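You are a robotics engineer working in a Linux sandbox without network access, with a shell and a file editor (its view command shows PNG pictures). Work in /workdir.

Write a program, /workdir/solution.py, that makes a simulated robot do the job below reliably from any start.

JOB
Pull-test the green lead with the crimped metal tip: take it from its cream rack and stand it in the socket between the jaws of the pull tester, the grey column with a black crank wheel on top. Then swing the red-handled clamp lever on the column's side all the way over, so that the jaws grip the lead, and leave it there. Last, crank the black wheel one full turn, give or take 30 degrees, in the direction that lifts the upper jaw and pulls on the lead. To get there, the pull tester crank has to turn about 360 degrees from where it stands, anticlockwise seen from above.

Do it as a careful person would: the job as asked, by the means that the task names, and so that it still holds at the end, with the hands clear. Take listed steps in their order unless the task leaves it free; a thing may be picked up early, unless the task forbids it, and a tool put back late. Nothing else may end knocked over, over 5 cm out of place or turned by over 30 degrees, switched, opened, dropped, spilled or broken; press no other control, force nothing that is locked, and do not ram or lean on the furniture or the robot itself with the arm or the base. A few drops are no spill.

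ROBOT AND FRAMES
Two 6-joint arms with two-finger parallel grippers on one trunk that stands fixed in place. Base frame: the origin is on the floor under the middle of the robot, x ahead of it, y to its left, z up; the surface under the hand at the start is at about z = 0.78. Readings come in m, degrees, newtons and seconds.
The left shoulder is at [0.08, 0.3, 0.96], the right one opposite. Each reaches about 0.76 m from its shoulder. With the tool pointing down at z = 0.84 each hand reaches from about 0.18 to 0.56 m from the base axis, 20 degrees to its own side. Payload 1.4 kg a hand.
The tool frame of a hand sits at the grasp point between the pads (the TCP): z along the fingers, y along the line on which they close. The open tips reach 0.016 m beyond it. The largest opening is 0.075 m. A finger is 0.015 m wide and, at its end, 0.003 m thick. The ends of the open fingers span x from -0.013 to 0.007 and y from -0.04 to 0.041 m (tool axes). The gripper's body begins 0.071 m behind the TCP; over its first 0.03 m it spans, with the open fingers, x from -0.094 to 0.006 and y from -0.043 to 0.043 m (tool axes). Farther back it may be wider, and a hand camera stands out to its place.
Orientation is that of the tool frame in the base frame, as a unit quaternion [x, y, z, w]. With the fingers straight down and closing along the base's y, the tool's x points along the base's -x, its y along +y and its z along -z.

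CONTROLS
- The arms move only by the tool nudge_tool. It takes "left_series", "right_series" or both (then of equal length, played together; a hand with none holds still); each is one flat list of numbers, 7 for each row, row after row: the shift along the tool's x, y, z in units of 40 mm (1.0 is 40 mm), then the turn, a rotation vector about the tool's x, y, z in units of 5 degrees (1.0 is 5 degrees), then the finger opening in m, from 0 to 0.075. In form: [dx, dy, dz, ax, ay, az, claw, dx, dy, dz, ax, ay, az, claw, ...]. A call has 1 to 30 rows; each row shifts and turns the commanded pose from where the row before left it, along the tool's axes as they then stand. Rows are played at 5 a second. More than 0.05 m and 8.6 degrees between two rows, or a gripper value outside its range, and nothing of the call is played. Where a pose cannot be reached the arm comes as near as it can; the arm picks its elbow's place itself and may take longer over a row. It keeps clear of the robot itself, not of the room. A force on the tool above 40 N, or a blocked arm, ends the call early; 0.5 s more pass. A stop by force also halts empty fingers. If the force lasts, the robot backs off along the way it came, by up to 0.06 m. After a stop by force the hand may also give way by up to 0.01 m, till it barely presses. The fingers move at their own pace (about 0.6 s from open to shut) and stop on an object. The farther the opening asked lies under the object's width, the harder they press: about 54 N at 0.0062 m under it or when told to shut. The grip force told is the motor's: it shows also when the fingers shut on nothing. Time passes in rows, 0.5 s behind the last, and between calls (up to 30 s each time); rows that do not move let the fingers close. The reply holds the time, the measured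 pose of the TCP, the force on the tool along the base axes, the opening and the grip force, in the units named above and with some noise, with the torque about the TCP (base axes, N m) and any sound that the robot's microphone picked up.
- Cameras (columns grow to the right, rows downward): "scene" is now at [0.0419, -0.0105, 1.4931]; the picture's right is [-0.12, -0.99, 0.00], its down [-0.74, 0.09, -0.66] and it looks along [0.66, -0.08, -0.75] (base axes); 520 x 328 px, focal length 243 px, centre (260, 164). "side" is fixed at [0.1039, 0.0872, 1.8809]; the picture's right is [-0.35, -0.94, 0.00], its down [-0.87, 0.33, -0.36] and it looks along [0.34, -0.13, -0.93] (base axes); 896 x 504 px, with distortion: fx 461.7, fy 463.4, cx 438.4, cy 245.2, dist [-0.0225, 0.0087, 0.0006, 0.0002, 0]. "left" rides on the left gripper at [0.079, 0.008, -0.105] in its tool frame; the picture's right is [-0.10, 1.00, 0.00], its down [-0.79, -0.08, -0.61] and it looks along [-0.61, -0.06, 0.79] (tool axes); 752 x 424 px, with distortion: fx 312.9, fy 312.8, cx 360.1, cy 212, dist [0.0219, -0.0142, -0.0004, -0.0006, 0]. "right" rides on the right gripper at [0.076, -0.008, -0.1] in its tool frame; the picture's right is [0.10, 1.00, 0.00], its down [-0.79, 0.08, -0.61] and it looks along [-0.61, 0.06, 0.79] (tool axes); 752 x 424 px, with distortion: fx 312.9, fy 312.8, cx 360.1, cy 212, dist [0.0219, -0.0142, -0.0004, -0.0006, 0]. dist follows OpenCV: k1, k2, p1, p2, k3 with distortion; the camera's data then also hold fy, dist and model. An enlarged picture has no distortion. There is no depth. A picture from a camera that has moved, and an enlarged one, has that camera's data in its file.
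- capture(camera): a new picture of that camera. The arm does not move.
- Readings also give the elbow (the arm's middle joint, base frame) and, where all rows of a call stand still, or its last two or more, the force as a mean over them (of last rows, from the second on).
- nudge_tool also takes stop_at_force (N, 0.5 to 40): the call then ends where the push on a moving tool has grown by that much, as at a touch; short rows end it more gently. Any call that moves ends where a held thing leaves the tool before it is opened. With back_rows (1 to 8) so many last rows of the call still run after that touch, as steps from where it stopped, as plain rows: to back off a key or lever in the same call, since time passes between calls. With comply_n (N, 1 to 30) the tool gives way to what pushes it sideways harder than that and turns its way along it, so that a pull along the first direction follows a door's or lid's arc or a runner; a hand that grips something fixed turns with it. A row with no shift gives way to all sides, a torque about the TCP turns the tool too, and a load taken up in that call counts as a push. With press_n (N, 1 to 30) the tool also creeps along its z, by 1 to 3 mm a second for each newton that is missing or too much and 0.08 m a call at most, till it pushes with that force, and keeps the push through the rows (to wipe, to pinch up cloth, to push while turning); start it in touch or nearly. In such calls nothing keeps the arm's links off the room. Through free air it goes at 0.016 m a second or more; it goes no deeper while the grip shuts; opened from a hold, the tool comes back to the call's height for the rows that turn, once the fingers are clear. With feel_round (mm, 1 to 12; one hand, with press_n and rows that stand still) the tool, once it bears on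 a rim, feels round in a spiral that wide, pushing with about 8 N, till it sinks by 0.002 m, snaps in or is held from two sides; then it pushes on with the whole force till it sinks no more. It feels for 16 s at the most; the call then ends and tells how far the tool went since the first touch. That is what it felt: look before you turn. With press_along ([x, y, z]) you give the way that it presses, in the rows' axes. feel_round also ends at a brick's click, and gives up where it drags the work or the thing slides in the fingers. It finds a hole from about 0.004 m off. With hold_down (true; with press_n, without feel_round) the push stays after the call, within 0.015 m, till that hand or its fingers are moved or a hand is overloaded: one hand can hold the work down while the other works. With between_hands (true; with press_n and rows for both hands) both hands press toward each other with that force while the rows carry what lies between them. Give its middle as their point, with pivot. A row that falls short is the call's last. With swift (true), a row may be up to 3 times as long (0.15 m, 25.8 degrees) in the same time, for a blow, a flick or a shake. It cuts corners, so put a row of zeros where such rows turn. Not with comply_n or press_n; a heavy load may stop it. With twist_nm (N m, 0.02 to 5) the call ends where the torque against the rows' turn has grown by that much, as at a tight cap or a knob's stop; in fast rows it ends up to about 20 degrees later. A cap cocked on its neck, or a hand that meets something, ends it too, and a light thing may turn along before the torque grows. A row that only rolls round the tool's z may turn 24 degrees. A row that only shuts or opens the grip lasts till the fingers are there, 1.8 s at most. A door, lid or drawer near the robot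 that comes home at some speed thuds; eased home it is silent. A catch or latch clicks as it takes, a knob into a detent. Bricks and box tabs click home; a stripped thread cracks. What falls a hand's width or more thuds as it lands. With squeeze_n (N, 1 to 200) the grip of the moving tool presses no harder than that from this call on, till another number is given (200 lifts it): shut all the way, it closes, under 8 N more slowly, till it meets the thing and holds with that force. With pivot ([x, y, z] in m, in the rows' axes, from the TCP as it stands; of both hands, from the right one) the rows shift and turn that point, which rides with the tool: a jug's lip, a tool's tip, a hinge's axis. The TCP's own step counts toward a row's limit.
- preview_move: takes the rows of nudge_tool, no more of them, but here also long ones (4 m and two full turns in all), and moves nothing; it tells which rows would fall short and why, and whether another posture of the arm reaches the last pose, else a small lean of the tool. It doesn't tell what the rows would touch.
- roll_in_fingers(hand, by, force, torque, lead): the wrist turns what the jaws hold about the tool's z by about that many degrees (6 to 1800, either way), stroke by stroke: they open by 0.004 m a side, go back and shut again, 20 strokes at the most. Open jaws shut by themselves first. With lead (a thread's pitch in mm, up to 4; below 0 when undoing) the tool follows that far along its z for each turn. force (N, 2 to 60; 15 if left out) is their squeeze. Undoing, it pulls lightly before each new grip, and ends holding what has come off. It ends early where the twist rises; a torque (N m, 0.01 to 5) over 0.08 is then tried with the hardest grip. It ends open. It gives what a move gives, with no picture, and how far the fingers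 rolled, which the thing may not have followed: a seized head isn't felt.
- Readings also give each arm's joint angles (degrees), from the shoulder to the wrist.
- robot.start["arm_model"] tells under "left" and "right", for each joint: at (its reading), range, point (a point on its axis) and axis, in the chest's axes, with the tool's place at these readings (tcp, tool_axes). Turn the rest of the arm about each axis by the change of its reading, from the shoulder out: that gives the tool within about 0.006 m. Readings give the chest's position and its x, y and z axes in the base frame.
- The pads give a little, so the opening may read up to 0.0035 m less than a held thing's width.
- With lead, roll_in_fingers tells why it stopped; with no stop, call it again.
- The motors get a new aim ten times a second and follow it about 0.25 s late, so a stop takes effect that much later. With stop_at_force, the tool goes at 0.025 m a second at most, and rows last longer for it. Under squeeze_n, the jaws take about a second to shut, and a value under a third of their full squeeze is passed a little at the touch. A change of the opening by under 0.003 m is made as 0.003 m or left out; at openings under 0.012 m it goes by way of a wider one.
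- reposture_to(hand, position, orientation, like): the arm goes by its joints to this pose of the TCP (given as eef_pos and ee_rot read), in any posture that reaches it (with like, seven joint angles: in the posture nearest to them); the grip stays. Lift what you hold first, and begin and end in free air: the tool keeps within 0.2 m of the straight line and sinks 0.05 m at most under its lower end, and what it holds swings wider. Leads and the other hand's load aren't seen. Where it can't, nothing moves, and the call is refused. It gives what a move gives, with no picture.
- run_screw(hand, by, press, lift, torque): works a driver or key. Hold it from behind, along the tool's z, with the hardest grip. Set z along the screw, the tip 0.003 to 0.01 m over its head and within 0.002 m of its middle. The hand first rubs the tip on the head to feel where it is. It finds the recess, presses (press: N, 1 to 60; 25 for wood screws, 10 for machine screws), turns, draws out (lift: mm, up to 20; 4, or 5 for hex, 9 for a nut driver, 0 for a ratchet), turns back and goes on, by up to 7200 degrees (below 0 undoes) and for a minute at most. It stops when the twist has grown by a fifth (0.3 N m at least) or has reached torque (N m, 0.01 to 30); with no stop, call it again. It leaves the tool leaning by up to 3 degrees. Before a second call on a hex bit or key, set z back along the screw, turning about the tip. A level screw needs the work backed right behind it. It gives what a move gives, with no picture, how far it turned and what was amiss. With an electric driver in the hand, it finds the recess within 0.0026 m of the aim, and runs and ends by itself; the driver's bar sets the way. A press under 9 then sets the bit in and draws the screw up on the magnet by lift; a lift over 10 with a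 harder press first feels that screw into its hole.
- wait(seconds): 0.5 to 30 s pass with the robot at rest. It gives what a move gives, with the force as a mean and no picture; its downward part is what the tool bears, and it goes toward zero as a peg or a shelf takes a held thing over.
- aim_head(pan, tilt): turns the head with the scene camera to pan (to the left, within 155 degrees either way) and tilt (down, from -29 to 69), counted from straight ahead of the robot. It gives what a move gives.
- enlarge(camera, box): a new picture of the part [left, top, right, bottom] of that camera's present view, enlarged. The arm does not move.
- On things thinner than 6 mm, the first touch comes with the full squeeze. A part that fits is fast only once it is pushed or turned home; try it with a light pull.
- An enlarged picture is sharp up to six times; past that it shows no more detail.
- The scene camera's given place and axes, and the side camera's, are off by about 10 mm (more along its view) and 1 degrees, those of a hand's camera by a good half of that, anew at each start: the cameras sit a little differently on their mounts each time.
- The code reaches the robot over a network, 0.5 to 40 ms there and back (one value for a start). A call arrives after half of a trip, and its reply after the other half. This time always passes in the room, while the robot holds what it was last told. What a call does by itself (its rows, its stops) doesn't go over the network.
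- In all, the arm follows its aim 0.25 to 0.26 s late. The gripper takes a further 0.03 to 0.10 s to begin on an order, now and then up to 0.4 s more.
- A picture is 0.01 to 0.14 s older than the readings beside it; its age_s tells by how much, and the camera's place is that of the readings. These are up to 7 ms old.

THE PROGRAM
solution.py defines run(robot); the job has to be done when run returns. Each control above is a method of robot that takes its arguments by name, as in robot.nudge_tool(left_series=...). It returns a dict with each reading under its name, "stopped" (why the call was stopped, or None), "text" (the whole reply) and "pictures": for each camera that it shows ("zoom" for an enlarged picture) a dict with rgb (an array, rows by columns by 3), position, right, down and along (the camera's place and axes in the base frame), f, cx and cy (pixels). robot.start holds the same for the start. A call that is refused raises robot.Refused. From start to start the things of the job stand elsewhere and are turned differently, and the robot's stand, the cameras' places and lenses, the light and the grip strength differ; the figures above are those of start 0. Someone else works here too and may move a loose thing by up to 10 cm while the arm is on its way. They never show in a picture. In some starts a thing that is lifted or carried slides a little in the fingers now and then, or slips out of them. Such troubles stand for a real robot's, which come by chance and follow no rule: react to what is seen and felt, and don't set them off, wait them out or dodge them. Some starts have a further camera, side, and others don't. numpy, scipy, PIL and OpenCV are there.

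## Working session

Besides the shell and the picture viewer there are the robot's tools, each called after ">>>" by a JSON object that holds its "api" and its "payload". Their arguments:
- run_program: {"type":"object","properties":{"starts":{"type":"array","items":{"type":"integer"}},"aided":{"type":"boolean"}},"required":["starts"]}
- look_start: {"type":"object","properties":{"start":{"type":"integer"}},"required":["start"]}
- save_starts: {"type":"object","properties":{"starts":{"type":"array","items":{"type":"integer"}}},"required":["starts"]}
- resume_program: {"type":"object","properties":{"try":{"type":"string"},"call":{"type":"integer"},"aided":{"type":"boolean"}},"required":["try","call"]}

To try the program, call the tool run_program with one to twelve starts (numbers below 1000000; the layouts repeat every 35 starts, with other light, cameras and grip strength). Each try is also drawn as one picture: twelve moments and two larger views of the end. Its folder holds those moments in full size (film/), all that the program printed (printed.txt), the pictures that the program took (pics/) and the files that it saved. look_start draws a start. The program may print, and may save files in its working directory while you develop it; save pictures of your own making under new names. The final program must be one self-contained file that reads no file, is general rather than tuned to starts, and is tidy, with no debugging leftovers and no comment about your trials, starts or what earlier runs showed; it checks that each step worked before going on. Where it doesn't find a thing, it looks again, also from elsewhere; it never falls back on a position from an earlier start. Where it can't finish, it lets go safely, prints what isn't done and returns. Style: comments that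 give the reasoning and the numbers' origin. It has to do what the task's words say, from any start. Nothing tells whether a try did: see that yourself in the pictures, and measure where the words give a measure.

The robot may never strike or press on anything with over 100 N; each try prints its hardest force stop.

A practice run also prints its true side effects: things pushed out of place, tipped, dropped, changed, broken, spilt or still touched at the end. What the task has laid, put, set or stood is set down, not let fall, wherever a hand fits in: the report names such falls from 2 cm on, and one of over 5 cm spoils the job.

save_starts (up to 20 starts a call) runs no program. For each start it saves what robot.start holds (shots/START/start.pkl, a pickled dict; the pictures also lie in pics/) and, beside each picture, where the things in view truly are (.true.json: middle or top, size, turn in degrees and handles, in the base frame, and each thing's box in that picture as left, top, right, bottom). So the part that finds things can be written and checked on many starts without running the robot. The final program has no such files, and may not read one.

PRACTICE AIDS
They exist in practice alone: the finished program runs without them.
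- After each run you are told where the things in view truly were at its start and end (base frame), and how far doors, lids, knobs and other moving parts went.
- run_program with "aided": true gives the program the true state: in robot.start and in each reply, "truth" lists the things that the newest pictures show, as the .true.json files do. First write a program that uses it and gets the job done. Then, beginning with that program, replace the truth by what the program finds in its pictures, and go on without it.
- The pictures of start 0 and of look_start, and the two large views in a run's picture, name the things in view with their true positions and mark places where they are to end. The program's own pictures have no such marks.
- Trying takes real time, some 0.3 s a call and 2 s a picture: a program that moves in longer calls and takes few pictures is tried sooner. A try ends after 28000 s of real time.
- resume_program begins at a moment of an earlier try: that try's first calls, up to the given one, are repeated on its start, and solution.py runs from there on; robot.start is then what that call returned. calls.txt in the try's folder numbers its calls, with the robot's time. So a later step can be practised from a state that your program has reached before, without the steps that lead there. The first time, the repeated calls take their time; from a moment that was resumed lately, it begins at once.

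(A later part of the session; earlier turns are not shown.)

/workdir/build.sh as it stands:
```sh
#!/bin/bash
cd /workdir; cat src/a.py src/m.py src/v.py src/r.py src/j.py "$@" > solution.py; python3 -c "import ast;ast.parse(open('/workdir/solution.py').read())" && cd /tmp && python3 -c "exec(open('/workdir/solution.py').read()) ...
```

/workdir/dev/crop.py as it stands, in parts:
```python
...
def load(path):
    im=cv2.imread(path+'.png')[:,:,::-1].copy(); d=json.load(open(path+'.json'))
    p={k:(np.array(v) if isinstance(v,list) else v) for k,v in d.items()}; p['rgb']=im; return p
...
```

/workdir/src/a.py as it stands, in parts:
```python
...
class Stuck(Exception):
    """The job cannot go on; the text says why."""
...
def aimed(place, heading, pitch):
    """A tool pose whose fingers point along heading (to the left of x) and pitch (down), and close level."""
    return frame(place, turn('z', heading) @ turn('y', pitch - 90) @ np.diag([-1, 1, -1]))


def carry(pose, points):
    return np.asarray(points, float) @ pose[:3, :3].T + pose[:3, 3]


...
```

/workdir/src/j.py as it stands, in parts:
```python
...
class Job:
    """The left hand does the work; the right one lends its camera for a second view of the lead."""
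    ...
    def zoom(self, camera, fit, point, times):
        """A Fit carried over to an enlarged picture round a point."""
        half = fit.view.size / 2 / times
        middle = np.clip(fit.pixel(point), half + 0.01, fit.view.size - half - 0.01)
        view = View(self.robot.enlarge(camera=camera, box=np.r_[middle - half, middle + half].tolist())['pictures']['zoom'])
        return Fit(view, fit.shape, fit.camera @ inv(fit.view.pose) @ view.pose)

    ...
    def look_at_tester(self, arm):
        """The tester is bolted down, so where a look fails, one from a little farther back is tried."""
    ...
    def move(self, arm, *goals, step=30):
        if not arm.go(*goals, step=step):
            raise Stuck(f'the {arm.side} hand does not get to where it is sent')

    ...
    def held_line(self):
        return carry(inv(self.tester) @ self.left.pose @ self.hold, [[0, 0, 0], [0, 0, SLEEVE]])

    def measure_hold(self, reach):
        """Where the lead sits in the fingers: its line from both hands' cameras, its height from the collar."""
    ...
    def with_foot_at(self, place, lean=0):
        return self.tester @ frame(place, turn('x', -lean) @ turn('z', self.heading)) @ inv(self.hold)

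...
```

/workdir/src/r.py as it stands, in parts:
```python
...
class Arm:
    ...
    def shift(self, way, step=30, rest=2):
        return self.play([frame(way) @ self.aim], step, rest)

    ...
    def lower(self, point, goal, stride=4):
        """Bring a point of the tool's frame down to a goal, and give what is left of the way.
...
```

```bash
cd /workdir; for s in 24 6; do grep -E "^(at|A|B|C|--) |green|look" runs/018_start$s/log.txt | cut -c1-150; done
```

```text
13 look left 0.46 [-5.7  1.  -2.5  3.7 -2.4  2.2] 
13 green -80.00 0.00 None False 
13 green -40.00 0.02 None False 
13 green 0.00 0.00 None False 
13 green 40.00 1.00 [  0.   40.  106.1] ([30.4 84.7 48.2] [67.9 66.6 28. ]) 
16 look left 0.45 [-1.3 -0.3 -0.5  0.1  0.6 -0.8] 
16 green 40.00 1.00 [ -0.   39.9 106.2] ([26.7 80.2 45.8] [57.2 51.9 18.8]) 
28 look left 0.46 [0.4 0.2 0.6 0.1 0.2 0.1] 
35 look left 0.32 [-5.7 -2.3 -1.7  0.1  1.2  0.4] 
at [-43.8   4.8  68.7] dq [-0.28  0.68 -0.59 -0.47 -0.41 -0.57] q [ 44.7  14.6  89.6  41.3 113.5  34.9] F [-3.6  3.1 -1.9]
A [-42.4   3.3  69.4] dq [-0.28  0.69  0.08 -0.75 -0.41 -0.57] q [ 44.7  14.6  89.6  40.9 113.5  34.9] F [-1.8  1.7  0. ]
A [-39.6   1.6  69.1] dq [-0.18  0.61  0.64 -0.73 -0.41 -0.47] q [ 44.6  14.7  89.7  40.2 113.5  34.8] F [-0.6 -0.1  2.1]
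A [-39.1   1.2  65.9] dq [-0.18  0.34  0.89 -0.8  -0.41 -0.47] q [ 44.6  15.   90.1  39.6 113.5  34.8] F [-1.3 -0.7  1.9]
A [-39.8   2.   61.5] dq [-0.18  0.37  0.63 -0.68 -0.41 -0.47] q [ 44.6  15.   91.   38.8 113.5  34.8] F [-0.9 -1.5  1.5]
A [-40.3   3.   57.9] dq [-0.08  0.41  0.46 -0.75 -0.31 -0.47] q [ 44.5  15.   91.8  38.2 113.4  34.8] F [-0.1 -0.6  1.4]
A [-40.3   2.9  55.5] dq [-0.08  0.46  0.58 -0.82 -0.31 -0.47] q [ 44.5  15.   92.3  37.6 113.4  34.8] F [-0.3 -0.4  1.4]
A [-39.9   2.5  51.7] dq [-0.18  0.52  0.29 -0.49 -0.31 -0.47] q [ 44.6  15.   93.2  36.6 113.4  34.8] F [ 0.  -0.2  1.9]
A [-40.1   2.6  49.4] dq [-0.18  0.58  0.39 -0.65 -0.31 -0.47] q [ 44.6  15.   93.7  36.1 113.4  34.8] F [ 0.2 -1.3  2. ]
A [-40.7   3.3  45.8] dq [-0.18  0.56  0.29 -0.72 -0.31 -0.47] q [ 44.6  15.1  94.4  35.5 113.4  34.8] F [ 0.2 -0.1  1.3]
A [-39.4   2.6  44.3] dq [-0.08  0.64  0.47 -0.68 -0.31 -0.47] q [ 44.5  15.1  94.8  34.8 113.4  34.8] F [-1.1 -0.3  2. ]
A [-39.7   2.1  41.4] dq [-0.08  0.62  0.55 -0.75 -0.31 -0.47] q [ 44.5  15.2  95.3  34.2 113.4  34.8] F [-0.1 -0.8  1.6]
A [-38.9   3.1  38.7] dq [ 0.02  0.72  0.42 -0.71 -0.21 -0.37] q [ 44.4  15.2  96.   33.5 113.3  34.7] F [-0.7  0.3  0.9]
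A [-39.6   3.   34.3] dq [ 0.02  0.62  0.27 -0.57 -0.21 -0.37] q [ 44.4  15.4  96.7  32.7 113.3  34.7] F [-0.4 -0.1  1.7]
A [-39.5   3.2  32.7] dq [ 0.02  0.73  0.42 -0.73 -0.21 -0.37] q [ 44.4  15.4  97.1  32.2 113.3  34.7] F [-0.5 -0.4  1.1]
at [-42.    4.3  70.1] dq [-0.18  0.58 -0.29 -0.37 -0.31 -0.27] q [ 44.6  14.7  89.3  41.2 113.4  34.6] F [-6.2  5.1 -3.6]
B [-39.7   2.8  68.6] dq [-0.01  0.9  -0.31 -0.51 -0.21 -0.01] q [ 44.6  15.1  89.3  40.7 113.4  34.5] F [-2.   2.4 -0.5]
B [-38.6  -0.9  65.3] dq [ 0.02  0.62  0.18 -0.43 -0.08  0.09] q [ 44.8  15.7  89.3  39.9 113.4  34.6] F [-0.5  0.5  0.7]
B [-39.8  -0.2  59.9] dq [ 0.06  0.41  0.25 -0.49 -0.06  0.13] q [ 44.8  15.7  90.4  39.  113.4  34.6] F [ 0.  -0.2  1.7]
B [-40.2  -0.9  56.4] dq [-0.05  0.41  0.26 -0.39 -0.06  0.12] q [ 44.9  15.7  91.2  38.1 113.4  34.6] F [ 3.3 -2.1  2.3]
B [-40.    0.1  54.5] dq [-0.03  0.36  0.36 -0.57 -0.11  0.05] q [ 44.8  15.7  91.5  37.9 113.4  34.6] F [0.  0.2 1. ]
-- [-40.    0.1  54.5] dq [-0.03  0.36  0.36 -0.57 -0.11  0.05] q [ 44.8  15.7  91.5  37.9 113.4  34.6] F [0.  0.2 1. ]
B [-39.9   0.1  51.4] dq [-0.02  0.42  0.17 -0.43 -0.1   0.05] q [ 44.8  15.7  92.3  37.1 113.4  34.6] F [ 0.2 -0.6  1.5]
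B [-39.6   0.1  49.1] dq [-0.01  0.48  0.17 -0.39 -0.1   0.07] q [ 44.8  15.7  92.9  36.4 113.4  34.6] F [-0.7  0.1  1.6]
B [-40.    0.8  46.5] dq [ 0.02  0.52  0.31 -0.55 -0.08  0.1 ] q [ 44.8  15.7  93.4  35.9 113.4  34.6] F [ 0.3 -0.7  2.1]
B [-39.5  -0.6  45.7] dq [ 0.08  0.69  0.47 -0.76 -0.04  0.15] q [ 44.8  15.7  93.7  35.5 113.4  34.6] F [-2.5  2.3  1.3]
B [-40.    0.2  41.6] dq [ 0.08  0.65  0.3  -0.66 -0.05  0.14] q [ 44.8  15.7  94.6  34.7 113.4  34.6] F [-0.2 -0.2  1.2]
B [-39.8  -1.   40.4] dq [-0.01  0.66  0.64 -0.91 -0.04  0.15] q [ 44.9  15.8  94.8  34.3 113.4  34.6] F [-0.2  0.4  1.7]
B [-40.    0.5  35.8] dq [ 0.13  0.61  0.32 -0.56 -0.07  0.1 ] q [ 44.7  15.8  95.8  33.3 113.4  34.6] F [-0.1 -0.7  1. ]
at [-42.4   5.6  70.5] dq [-0.08  1.08 -0.89  0.03 -0.21 -0.07] q [ 44.5  14.2  89.9  40.8 113.3  34.4] F [-3.7  2.8 -2.1]
C [-40.5   3.9  64.4] dq [-0.08  0.85  0.2  -0.63 -0.21 -0.07] q [ 44.5  14.5  91.   39.2 113.3  34.4] F [-1.8  0.6  1.2]
C [-40.    3.7  53.9] dq [-0.08  0.8   0.19 -0.46 -0.21 -0.17] q [ 44.5  14.7  93.1  36.8 113.3  34.5] F [-0.2 -0.9  2. ]
C [-39.    2.7  43.5] dq [-0.08  0.54  0.27 -0.28 -0.21 -0.07] q [ 44.5  15.2  95.   34.4 113.3  34.4] F [ 0.1 -1.7  1.8]
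C [-39.    2.2  34.8] dq [-0.08  0.65  0.56 -0.59 -0.21 -0.07] q [ 44.5  15.4  96.6  32.5 113.3  34.4] F [-0.1 -0.3  2.9]
15 look left 0.51 [-7.8 16.2 -4.1  2.  -0.5  0.8] 
15 green -80.00 0.00 None False 
15 green -40.00 0.00 None False 
15 green 0.00 0.00 None False 
15 green 40.00 1.00 [  0.   39.9 106.3] ([40.3 80.9 42.8] [75.3 71.9 27.5]) 
18 look left 0.57 [-0.3  0.4 -1.1  0.4  0.3 -0.5] 
18 green 40.00 1.00 [ -0.   39.9 106.5] ([24.1 60.9 31.1] [61.9 53.  17.8]) 
31 look left 0.51 [-0.7 -0.2  0.6 -0.1 -0.  -0.2] 
37 look left 0.34 [-4.8 -2.2  0.  -0.1  0.4 -0.2] 
at [-41.7   4.   69.9] dq [-0.16  0.74 -0.82  0.15 -0.36 -0.29] q [ 40.   23.5  78.4  42.  114.   32.5] F [-4.1  4.  -1.1]
A [-41.6   3.4  69.9] dq [-0.16  0.72 -0.11 -0.44 -0.36 -0.39] q [ 40.   23.5  78.4  41.9 114.   32.6] F [-2.3  2.4 -0.2]
A [-40.5   2.8  68.5] dq [-0.16  0.71  0.19 -0.42 -0.36 -0.39] q [ 40.   23.5  78.8  41.2 114.   32.6] F [-3.2  1.7 -1.3]
A [-39.6   2.5  65.3] dq [-0.16  0.71  0.08 -0.31 -0.36 -0.29] q [ 40.   23.5  79.6  40.4 114.   32.5] F [ 0.1 -0.9  1.4]
A [-39.8   2.7  63.3] dq [-0.16  0.71  0.25 -0.49 -0.36 -0.29] q [ 40.   23.5  80.1  39.9 114.   32.5] F [-1.2  0.1  1.4]
A [-39.5   2.7  60.7] dq [-0.16  0.73  0.41 -0.56 -0.26 -0.29] q [ 40.   23.5  80.6  39.3 113.9  32.5] F [-0.2  0.1  1.6]
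A [-40.1   2.9  56.8] dq [-0.06  0.75  0.16 -0.43 -0.26 -0.19] q [ 39.9  23.5  81.5  38.5 113.9  32.4] F [ 0.1 -0.3  1.2]
A [-39.8   3.   54. ] dq [-0.06  0.78  0.2  -0.4  -0.26 -0.19] q [ 39.9  23.5  82.1  37.8 113.9  32.4] F [ 0.2 -0.2  2.1]
A [-39.9   3.2  51. ] dq [-0.06  0.82  0.13 -0.47 -0.26 -0.19] q [ 39.9  23.5  82.8  37.2 113.9  32.4] F [ 0.1 -0.9  1.1]
A [-39.3   3.1  47.9] dq [-0.06  0.87  0.04 -0.33 -0.26 -0.19] q [ 39.9  23.5  83.5  36.4 113.9  32.4] F [-0.1 -0.3  1.4]
A [-39.9   3.2  45.4] dq [-0.06  0.92  0.05 -0.49 -0.26 -0.19] q [ 39.9  23.5  84.1  35.9 113.9  32.4] F [-0.5 -0.3  2.4]
A [-39.5   3.3  42.5] dq [-0.06  0.98  0.04 -0.35 -0.26 -0.09] q [ 39.9  23.5  84.7  35.1 113.9  32.3] F [ 0.3 -0.9  1.7]
A [-39.4   3.3  40.3] dq [ 0.04  0.95  0.13 -0.4  -0.16 -0.09] q [ 39.8  23.6  85.2  34.5 113.8  32.3] F [-1.  -0.5  1.4]
A [-38.9   3.5  37.6] dq [ 0.04  1.03  0.2  -0.45 -0.16 -0.09] q [ 39.8  23.6  85.7  33.9 113.8  32.3] F [-0.3 -0.8  1.9]
A [-39.5   3.7  34.2] dq [ 0.04  1.01  0.07 -0.5  -0.16 -0.09] q [ 39.8  23.7  86.4  33.3 113.8  32.3] F [-0.7  0.2  0.2]
at [-41.6   5.   71.1] dq [-0.06  1.14 -1.22  0.35 -0.26 -0.29] q [ 39.9  23.1  78.8  41.8 113.9  32.5] F [-5.   3.1 -2. ]
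B [-41.8   3.1  67.1] dq [-0.    1.2  -1.02 -0.11 -0.11 -0.06] q [ 40.1  23.8  78.4  41.8 113.9  32.5] F [-3.6  2.9 -1.2]
B [-40.8   2.2  62. ] dq [ 0.11  0.97 -0.93 -0.33 -0.14  0.04] q [ 40.1  24.6  78.4  41.4 114.   32.5] F [-3.1  3.7 -0.7]
B [-38.2  -1.3  61.3] dq [ 0.11  1.11 -0.52 -0.24 -0.08  0.13] q [ 40.2  24.8  78.4  40.6 114.   32.5] F [-3.6  3.5 -0.1]
B [-37.7  -1.1  58. ] dq [ 0.13  0.64  0.21 -0.5  -0.07  0.15] q [ 40.2  24.9  79.1  39.8 114.   32.5] F [ 1.2 -0.8  1.3]
B [-40.3   0.4  51.8] dq [ 0.19  0.35  0.03 -0.5  -0.04  0.2 ] q [ 40.2  24.8  80.4  39.1 114.   32.5] F [ 2.9 -1.1  1.6]
-- [-40.3   0.4  51.8] dq [ 0.19  0.35  0.03 -0.5  -0.04  0.2 ] q [ 40.2  24.8  80.4  39.1 114.   32.5] F [ 2.9 -1.1  1.6]
B [-40.9   0.3  48.2] dq [ 0.2   0.46 -0.15 -0.33 -0.03  0.21] q [ 40.2  24.8  81.1  38.3 114.   32.5] F [ 2.  -1.8  1. ]
B [-39.9   0.1  46.7] dq [ 0.17  0.54 -0.13 -0.34 -0.05  0.19] q [ 40.2  24.9  81.5  37.7 114.   32.5] F [ 1.3 -1.5  2.5]
B [-38.9  -0.8  44.8] dq [ 0.18  0.57  0.01 -0.41 -0.04  0.2 ] q [ 40.2  24.9  82.   37.1 114.   32.5] F [ 1.5 -1.7  1.4]
B [-40.6   0.3  39.4] dq [ 0.19  0.4  -0.26 -0.26 -0.04  0.1 ] q [ 40.2  24.9  83.2  36.2 114.   32.6] F [ 1.3 -1.3  1.2]
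B [-40.5  -0.2  39. ] dq [ 0.08  0.54 -0.11 -0.57 -0.04  0.09] q [ 40.3  24.9  83.3  36.1 114.   32.6] F [ 0.1 -0.6  0.6]
B [-39.9  -0.2  37.3] dq [ 0.14  0.61 -0.1  -0.36 -0.07  0.06] q [ 40.2  24.9  83.6  35.5 114.   32.6] F [0.5 0.6 2.7]
B [-39.4  -0.5  37. ] dq [ 0.13  0.6  -0.05 -0.4  -0.07  0.05] q [ 40.2  24.9  83.8  35.3 114.   32.6] F [ 1.6 -1.3  2. ]
B [-39.6  -0.4  36.3] dq [ 0.13  0.51  0.11 -0.47 -0.07  0.05] q [ 40.2  24.9  84.   35.1 114.   32.6] F [ 0.9 -0.4  1. ]
at [-41.1   4.5  71.1] dq [-0.06  1.14 -1.12  0.45 -0.26 -0.19] q [ 39.9  23.1  78.7  41.7 113.9  32.4] F [-4.4  2.9 -1.8]
C [-39.9   3.7  65.4] dq [-0.06  1.01 -0.1  -0.23 -0.26 -0.19] q [ 39.9  23.2  80.   40.1 113.9  32.4] F [-0.4 -0.4  1.1]
C [-40.3   3.8  54.3] dq [-0.06  0.97 -0.21 -0.28 -0.26 -0.19] q [ 39.9  23.3  82.3  37.9 113.9  32.4] F [-0.2  0.2  1.1]
C [-40.6   3.6  44.5] dq [-0.06  0.92 -0.15 -0.29 -0.26 -0.19] q [ 39.9  23.5  84.3  35.7 113.9  32.4] F [-0.2 -0.9  2.4]
C [-40.    2.9  34.7] dq [-0.06  0.96 -0.21 -0.17 -0.26 -0.19] q [ 39.9  23.7  86.3  33.4 113.9  32.4] F [-0.3  0.3  2. ]
```

```bash
cd /workdir; cat > dev/exp2.py <<'E'
def _stand(self):
    arm=self.left
    self.move(arm, self.with_foot_at([-70, 4.5, 70]))
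    fit=self.look_at_tester(arm)
    self.zoom('left',fit,np.array([0,0,45.]),5)
    self.move(arm, self.with_foot_at([-45, 4.5, 68]))
    self.move(self.right, self.right.ready, self.tester @ aimed([-120, -150, 210], 60, 50))
    self.measure_hold(25)
    def st(tag):
        print(tag, self.held_line()[0], 'lag', (arm.aim-arm.reading)[:3,3], 'F',arm.force, file=_F, flush=True)
    for tx,ty in ((0,0),(-2,0),(2,0),(0,-1.5),(0,2),(-1,-1)):
        self.move(arm, self.with_foot_at([tx, 2, 72], 1.5), step=8)
        self.look_at_tester(arm)
        arm.lower(self.hold[:3,3],carry(self.tester,[tx,ty,54]))
        self.measure_hold(8)
        st('T %s %s'%(tx,ty))
        z0=self.held_line()[0][2]; cmd=0
        for i in range(10):
            f=self.held_line()[0]
            arm.shift([*np.clip(.5*([tx,ty]-f[:2]),-1,1),-2.5],step=2,rest=1); cmd+=2.5; st('B')
            z=self.held_line()[0][2]
            if z<38 or cmd-(z0-z)>5: break
        self.measure_hold(8)
    raise Stuck('exp')
Job.stand=_stand
E
./build.sh dev/dbg.py dev/exp2.py
```

```text
(no output)
```

>>> {"api": "run_program", "payload": {"starts": [24], "aided": true}}

```text
start 24: the program ran to its end; ended at 169 s after 151 calls; force stops 0; side effects: crimped lead is still touched; puller clamp was not taken as far as it goes; picture: runs/019_start24/film.png
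truly, at the start (base frame, m): crimped lead middle [0.28, 0.045, 0.847], turned -180.0 degrees; pull tester lead socket top [0.46, 0.02, 0.8], turned -90.0 degrees; pull tester clamp lever middle [0.491, 0.106, 0.91], turned to 0.0 degrees (shut 0.0, open 70.0); pull tester crank middle [0.555, 0.015, 1.032], turned to -0.0 degrees (shut 0.0, open 360.0); parts bin middle [0.28, -0.33, 0.802], turned -90.0 degrees; terminal reel middle [0.28, 0.22, 0.791], turned -1.0 degrees; bare lead middle [0.28, 0.42, 0.847], turned 0.0 degrees; crimping machine start button middle [0.421, 0.349, 0.843], slid to -0.0 (shut 0.0, open 0.004); pull tester zero button middle [0.421, -0.195, 0.843], slid to -0.0 (shut 0.0, open 0.004); pull tester power switch middle [0.418, -0.137, 0.84], turned to -0.0 degrees (shut 0.0, open 90.0); bare lead middle [0.28, 0.5, 0.847], turned 0.0 degrees; lead rack middle [0.28, 0.5, 0.804], turned -90.0 degrees; crimped lead middle [0.28, 0.085, 0.847], turned 180.0 degrees; sleeved lead middle [0.28, -0.52, 0.847], turned 0.0 degrees; crimped lead middle [0.28, -0.075, 0.847], turned 180.0 degrees; sleeved lead middle [0.28, -0.56, 0.847], turned 0.0 degrees
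truly, at the end (base frame, m): crimped lead middle [0.46, 0.02, 0.895], turned -163.0 degrees; pull tester lead socket top [0.46, 0.02, 0.8], turned -90.0 degrees; pull tester clamp lever middle [0.491, 0.106, 0.91], turned to 0.0 degrees (shut 0.0, open 70.0); pull tester crank middle [0.555, 0.015, 1.032], turned to -0.0 degrees (shut 0.0, open 360.0); pull tester lead nut middle [0.507, 0.02, 0.961], slid to -0.0 (shut 0.0, open 0.04); pull tester upper jaw middle [0.461, 0.042, 0.907], slid to 0.0 (shut 0.0, open 0.018); pull tester pulling head middle [0.491, 0.019, 0.907], slid to 0.0 (shut 0.0, open 0.042); pull tester lower jaw middle [0.461, 0.042, 0.859], slid to 0.0 (shut 0.0, open 0.018); crimped lead middle [0.28, -0.075, 0.847], turned 180.0 degrees; pull tester power switch middle [0.418, -0.137, 0.84], turned to -0.0 degrees (shut 0.0, open 90.0); crimped lead middle [0.28, -0.035, 0.847], turned 180.0 degrees; pull tester zero button middle [0.421, -0.195, 0.843], slid to -0.0 (shut 0.0, open 0.004); crimped lead middle [0.28, 0.005, 0.847], turned 180.0 degrees; crimped lead middle [0.28, 0.085, 0.847], turned 180.0 degrees; lead rack middle [0.28, 0.005, 0.804], turned 90.0 degrees; parts bin middle [0.28, -0.33, 0.802], turned -90.0 degrees
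truly, parts that move: pull tester clamp lever turns from 0 (shut) to 70 (open) degrees: 0 at the start, 0 to 0 on the way, 0 at the end; pull tester crank turns from 0 (shut) to 360 (open) degrees: -0 at the start, -0 to -0 on the way, -0 at the end; crimping machine start button slides from 0 (shut) to 4 (open) mm: -0 at the start, -0 to -0 on the way, -0 at the end; pull tester zero button slides from 0 (shut) to 4 (open) mm: -0 at the start, -0 to -0 on the way, -0 at the end; pull tester power switch turns from 0 (shut) to 90 (open) degrees: -0 at the start, -0 to -0 on the way, -0 at the end; crimping machine power switch turns from 0 (shut) to 90 (open) degrees: -0 at the start, -0 to -0 on the way, -0 at the end; pull tester upper jaw slides from 0 (shut) to 18 (open) mm: 0 at the start, 0 to 0 on the way, 0 at the end; pull tester lower jaw slides from 0 (shut) to 18 (open) mm: 0 at the start, 0 to 0 on the way, 0 at the end
Not done: exp
```

```bash
cd /workdir; grep -E "^(T|B) |stereo|true|!!" runs/019_start24/log.txt | cut -c1-100; ls runs/019_start24/pics | grep zoom.png | head -5
```

```text
33     true lead [380.  24. 927.] 1 
39     true lead [410.  26. 927.] 1 
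39 stereo [-51.5   6.4  67.9] [-50.5   6.2 166.4] moved [-0.6  0.1  0.1] [-0.4  0.3  0.1] True ([35.
43     true lead [458.  22. 932.] 2 
50     true lead [461.  22. 913.] 1 
50 stereo [-0.1  0.8 54.3] [  0.9   2.8 152.8] moved [-0.7  0.2 -0. ] [-0.  -0.1 -0. ] True ([29.9 8
T 0 0 [-0.1  0.8 54.3] lag [ 0.   0.9 -2.5] F [ 1.3 -1.4  0.8]
B [-1.2  0.6 51.2] lag [ 1.2  0.7 -1.9] F [ 1.  -1.4  0.8]
B [-0.4  0.2 49.6] lag [ 1.3  0.5 -2.8] F [0.7 0.  1.6]
B [ 0.1 -0.  48.3] lag [ 1.   0.6 -4. ] F [-0.3 -0.4  2.2]
B [-0.   0.1 45.8] lag [ 1.1  0.5 -4. ] F [ 0.  -0.8  1.5]
B [ 0.9 -0.8 44.9] lag [ 0.4  0.8 -5.6] F [ 0.1 -0.7  2.4]
B [ 2.8 -1.5 45.1] lag [-1.2  1.7 -8.2] F [ 0.1 -2.5  3.3]
59     true lead [464.  20. 904.] 2 
59 stereo [ 3.1 -1.8 45.4] [  3.2   1.2 143.9] moved [-0.4 -0.1  0.1] [-0.3  0.1  0.1] True ([35.4 9
63     true lead [461.  24. 920.] 1 
69     true lead [460.  22. 914.] 1 
69 stereo [-2.   0.7 55. ] [ -0.9   2.1 153.5] moved [ 0.3  0.  -0.1] [ 0.2 -0.  -0.1] True ([ 36.3 
T -2 0 [-2.   0.7 55. ] lag [0.4 0.  2.3] F [ 2.2 -2.6  1.5]
B [-0.6 -1.1 54.9] lag [-0.2  0.7 -0. ] F [ 1.9 -1.2  1.2]
B [-2.6  0.1 49.4] lag [0.5 0.5 3. ] F [ 3.7 -1.6  1.2]
B [-1.9 -0.6 49. ] lag [0.4 0.9 0.9] F [ 3.  -2.4  1.5]
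B [-3.   0.6 44.4] lag [1.  0.3 2.9] F [ 3.2 -2.2  1.2]
B [-1.1 -1.1 44.5] lag [0.4 1.1 0.4] F [ 3.4 -3.7  2.2]
B [-1.9 -0.3 41.9] lag [0.5 1.1 0.5] F [ 1.9 -1.8  1.1]
B [-2.4 -0.1 38.8] lag [0.9 1.1 1.1] F [ 2.8 -2.3  1.2]
B [-1.3 -0.6 38. ] lag [ 0.3  1.3 -0.6] F [ 1.4 -1.6  0.7]
80     true lead [460.  20. 897.] 1 
80 stereo [-0.9 -1.1 38.6] [ -0.5   1.  137.1] moved [-0.1 -0.   0.1] [-0.1  0.   0.1] True ([31.8 8
84     true lead [461.  21. 922.] 1 
91     true lead [464.  22. 914.] 1 
91 stereo [ 2.6  0.5 54.9] [  2.9   2.6 153.4] moved [ 0.1  0.  -0. ] [ 0. -0. -0.] True ([34.7 95.9
T 2 0 [ 2.6  0.5 54.9] lag [ 0.1  0.9 -0.8] F [ 1.5 -1.9  2.6]
B [ 1.5  0.8 51.9] lag [ 0.9  0.4 -0.2] F [ 1.5 -2.8  0.9]
B [ 2.7 -0.6 51. ] lag [ 0.3  0.8 -1.8] F [ 1.7 -1.1  2.2]
B [ 2.8 -0.2 48.5] lag [-0.2  0.7 -1.8] F [ 2.  -1.1  0.9]
B [ 2.1  0.3 45.1] lag [ 0.2  0.6 -0.9] F [ 0.9 -1.9  2.3]
B [ 2.8 -0.6 45. ] lag [-0.2  0.8 -3.3] F [ 2.7 -2.7  3.2]
B [ 4.3 -1.8 45.2] lag [-1.5  2.  -5.9] F [ 3.1 -2.   3.8]
100     true lead [466.  21. 904.] 2 
100 stereo [ 5.4 -1.2 45.3] [  4.6   1.7 143.8] moved [ 0.2 -0.1 -0.1] [ 0.2 -0.  -0.1] True ([35.2 
104     true lead [461.  25. 923.] 1 
112     true lead [462.  20. 914.] 2 
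112 stereo [ 1.2 -2.  54.8] [  1.5   0.5 153.3] moved [-0.3 -0.1  0. ] [-0. -0. -0.] True ([34.5 97.
T 0 -1.5 [ 1.2 -2.  54.8] lag [-0.3 -0.1 -1.5] F [ 1.5 -1.3  0.9]
B [-1.1 -0.5 49. ] lag [ 1.  -1.1  1.8] F [ 1.4 -1.6  1.2]
B [ 0.4 -1.7 49. ] lag [ 0.2 -0.9 -0.6] F [0.4 0.8 0.6]
B [ 1.  -2.  48.6] lag [-0.3 -0.6 -2.7] F [ 1.3 -0.9  1.1]
B [-0.1 -1.2 45.5] lag [ 0.  -0.9 -2.1] F [ 0.5 -1.5  0.8]
B [ 0.1 -1.8 43.3] lag [ 0.2 -0.4 -2.4] F [ 1.4 -0.5  1.5]
B [ 0.  -1.5 40. ] lag [ 0.2 -0.6 -1.6] F [ 1.2 -0.7  2.2]
B [ 0.2 -1.7 39.2] lag [-0.  -0.7 -3.3] F [ 0.5 -0.5  2.2]
B [-0.3 -1.1 36.1] lag [ 0.4 -0.9 -2.7] F [-0.1 -0.5  0.9]
123     true lead [461.  20. 895.] 2 
123 stereo [ 0.3 -1.4 36.3] [  0.2   1.  134.8] moved [0.1 0.  0.1] [-0.2 -0.   0.1] True ([37.  99.
127     true lead [459.  22. 922.] 1 
134     true lead [462.  24. 912.] 1 
134 stereo [ 0.1  2.9 53. ] [  1.3   4.8 151.5] moved [-0.2 -0.2 -0.1] [ 0.2  0.1 -0.1] True ([ 38.2
T 0 2 [ 0.1  2.9 53. ] lag [0.1 0.5 3.1] F [ 0.2 -0.2 -0.1]
B [ 0.4  1.9 51.6] lag [0.4 0.5 2.1] F [ 2.3 -2.4  1.7]
B [ 0.2  2.4 49.6] lag [-0.   0.1  1.6] F [ 2.4 -2.7  0.5]
B [-0.3  2.1 46.9] lag [0.4 0.2 1.8] F [ 1.6 -1.8  0.1]
B [ 0.5  1.8 45.3] lag [0.1 0.4 0.9] F [ 2.5 -2.5  1.1]
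B [ 1.6  0.7 45.3] lag [-0.7  1.1 -1.6] F [ 3.4 -2.4  2.5]
B [ 2.1  0.9 45.3] lag [-1.6  1.2 -4. ] F [ 2.7 -2.7  3.7]
143     true lead [464.  23. 904.] 2 
143 stereo [ 3.   1.1 45.3] [  2.8   3.6 143.8] moved [ 0.2  0.3 -0. ] [-0. -0. -0.] True ([32.6 90.
147     true lead [461.  25. 923.] 1 
155     true lead [461.  20. 914.] 2 
155 stereo [-0.6 -1.7 55.5] [ -0.1   0.8 154. ] moved [-0.3 -0.1  0. ] [-0.   0.1 -0. ] True ([34.4 
T -1 -1 [-0.6 -1.7 55.5] lag [ 0.4 -0.2 -3.1] F [ 1.1 -1.5  0.9]
B [-1.3 -1.7 52.9] lag [ 1.   0.1 -3. ] F [ 1.5 -0.4  1.4]
B [-1.6 -1.2 49.6] lag [ 1.2 -0.1 -2.2] F [ 1.7 -0.1  1. ]
B [-0.8 -1.3 48.2] lag [ 1.  -0.2 -3.2] F [ 0.9 -0.3  1.4]
B [-0.7 -0.4 45.5] lag [ 0.8 -0.7 -3.1] F [ 1.2 -1.9  2. ]
B [-0.4 -1.3 43.9] lag [ 0.6 -0.3 -3.9] F [ 1.9 -0.4  0.8]
B [-0.5 -1.2 42. ] lag [ 0.4 -0.3 -4.5] F [ 0.6 -0.3  1.2]
B [-1.2 -1.4 38.7] lag [ 0.6  0.1 -3.7] F [ 1.  -1.3  1.3]
B [-0.6 -0.9 36.7] lag [ 0.4 -0.2 -4.2] F [ 0.6 -0.1  0.3]
167     true lead [460.  20. 896.] 2 
167 stereo [-0.7 -1.6 37. ] [ -0.7   1.  135.4] moved [0.1 0.  0.1] [-0.2 -0.   0.1] True ([34.5 95.
003_zoom.png
008_zoom.png
031_zoom.png
037_zoom.png
049_zoom.png
```

```bash
cd /workdir; python3 - <<'E'
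import re,glob,numpy as np
S={0:(510,20),6:(510,20),10:(560,70),43:(560,70),19:(610,20),52:(460,-30),24:(460,20),23:(460,70)}
for d in sorted(glob.glob('runs/01[5-9]_*')):
    s=int(d.split('start')[1]); t=None; D=[]
    for l in open(d+'/log.txt'):
        n=[float(x) for x in re.findall(r'-?\d+\.?\d*',l)]
        if 'true lead' in l: t=np.array(n[1:4])
        if 'stereo' in l and t is not None:
            f,k=np.array(n[1:4]),np.array(n[4:7]); D.append(t-[*S[s],800]-(f+(k-f)*59/98.5))
    if D: print(d,len(D),np.mean(D,0).round(1),np.std(D,0).round(1))
E
tail -8 runs/017_start19/log.txt | cut -c1-420
python3 - <<'E'
import json,glob
for f in glob.glob('/workdir/shots/0/**/*side*.true.json',recursive=True):
    T=json.load(open(f))
    T=T if isinstance(T,list) else T.get('things',T)
    for t in T:
        if 'lead' in t['name']: print({k:v for k,v in t.items() if k in('name','centre','size','colour','color','box')})
E
```

```text
runs/015_start0 3 [ 1.  -0.1 -0.1] [0.4 0.3 0.1]
runs/016_start19 3 [ 1.1 -0.2 -0. ] [0.3 0.1 0.4]
runs/016_start23 3 [ 0.7 -0.1 -0.1] [0.4 0.3 0.4]
runs/017_start10 3 [ 0.7 -0.  -0.3] [0.2 0.3 0.2]
runs/017_start19 3 [ 0.9 -0.3 -0.4] [0.5 0.2 0.3]
runs/017_start24 13 [ 1.3 -0.  -0.2] [1.2 0.3 0.4]
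runs/017_start43 9 [ 0.8  0.2 -0.3] [0.3 0.3 0.4]
runs/017_start52 3 [ 1.3 -0.1  0. ] [0.3 0.3 0.2]
runs/017_start6 9 [ 0.8  0.1 -0.1] [0.1 0.3 0.3]
runs/019_start24 13 [ 0.9  0.1 -0.2] [0.3 0.2 0.2]
100 look left 0.33 [-0.6 -1.  -0.2 -0.1 -0.  -0.1] 
100 release at [[ -1.7   0.1   9.5] [  1.4   2.  107.9]] 
104 look left 0.34 [ 2.6  2.5 -3.5  0.2 -0.   0.2] 
104 stands [ 0. -0.  0.] [ 1.1  4.7 98.5] 0.98 [ 1.1  4.6 97.8] ([17.4 38.4 20. ] [57.  45.4 15. ]) 
109 go right True [ 397.7 -297.8  984.2] [ 2.3  1.2 -0.   0.4 -0.4  0.4]  F[2.4 0.3 1. ] w75.0 L0.0 C0.0
112 !!  left hand out of reach, approached as far as the arm can: row 10 (row 10: the arm can't take that pose from this posture; short by 0.009 m and 4.0 degrees) 
113 !! stopped in row 3 (left hand): the force on the tool passed its limit a  
113 go left False [623.8 158.4 943. ] [-5.3 -4.7 -1.7  0.2  2.9  1.8]  F[10.8 -1.5  3. ] w39.8 L-0.0 C0.2
{'name': 'crimped lead', 'centre': [0.267, -0.04, 0.847], 'size': [0.005, 0.005, 0.118], 'box': [458, 318, 463, 329]}
{'name': 'pull tester lead socket', 'size': [0.009, 0.009]}
{'name': 'bare lead', 'centre': [0.33, 0.42, 0.847], 'size': [0.005, 0.005, 0.118]}
{'name': 'crimped lead', 'centre': [0.267, -0.16, 0.847], 'size': [0.005, 0.005, 0.118], 'box': [506, 299, 514, 310]}
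{'name': 'crimped lead', 'centre': [0.267, -0.12, 0.847], 'size': [0.005, 0.005, 0.118], 'box': [490, 305, 498, 316]}
{'name': 'bare lead', 'centre': [0.33, 0.5, 0.847], 'size': [0.005, 0.005, 0.118], 'box': [204, 381, 223, 386]}
{'name': 'lead rack', 'centre': [0.33, 0.5, 0.804], 'size': [0.2, 0.06, 0.048], 'box': [173, 363, 240, 415]}
{'name': 'sleeved lead', 'centre': [0.33, -0.52, 0.847], 'size': [0.005, 0.005, 0.118]}
{'name': 'crimped lead', 'centre': [0.267, -0.08, 0.847], 'size': [0.005, 0.005, 0.118], 'box': [474, 311, 480, 322]}
```

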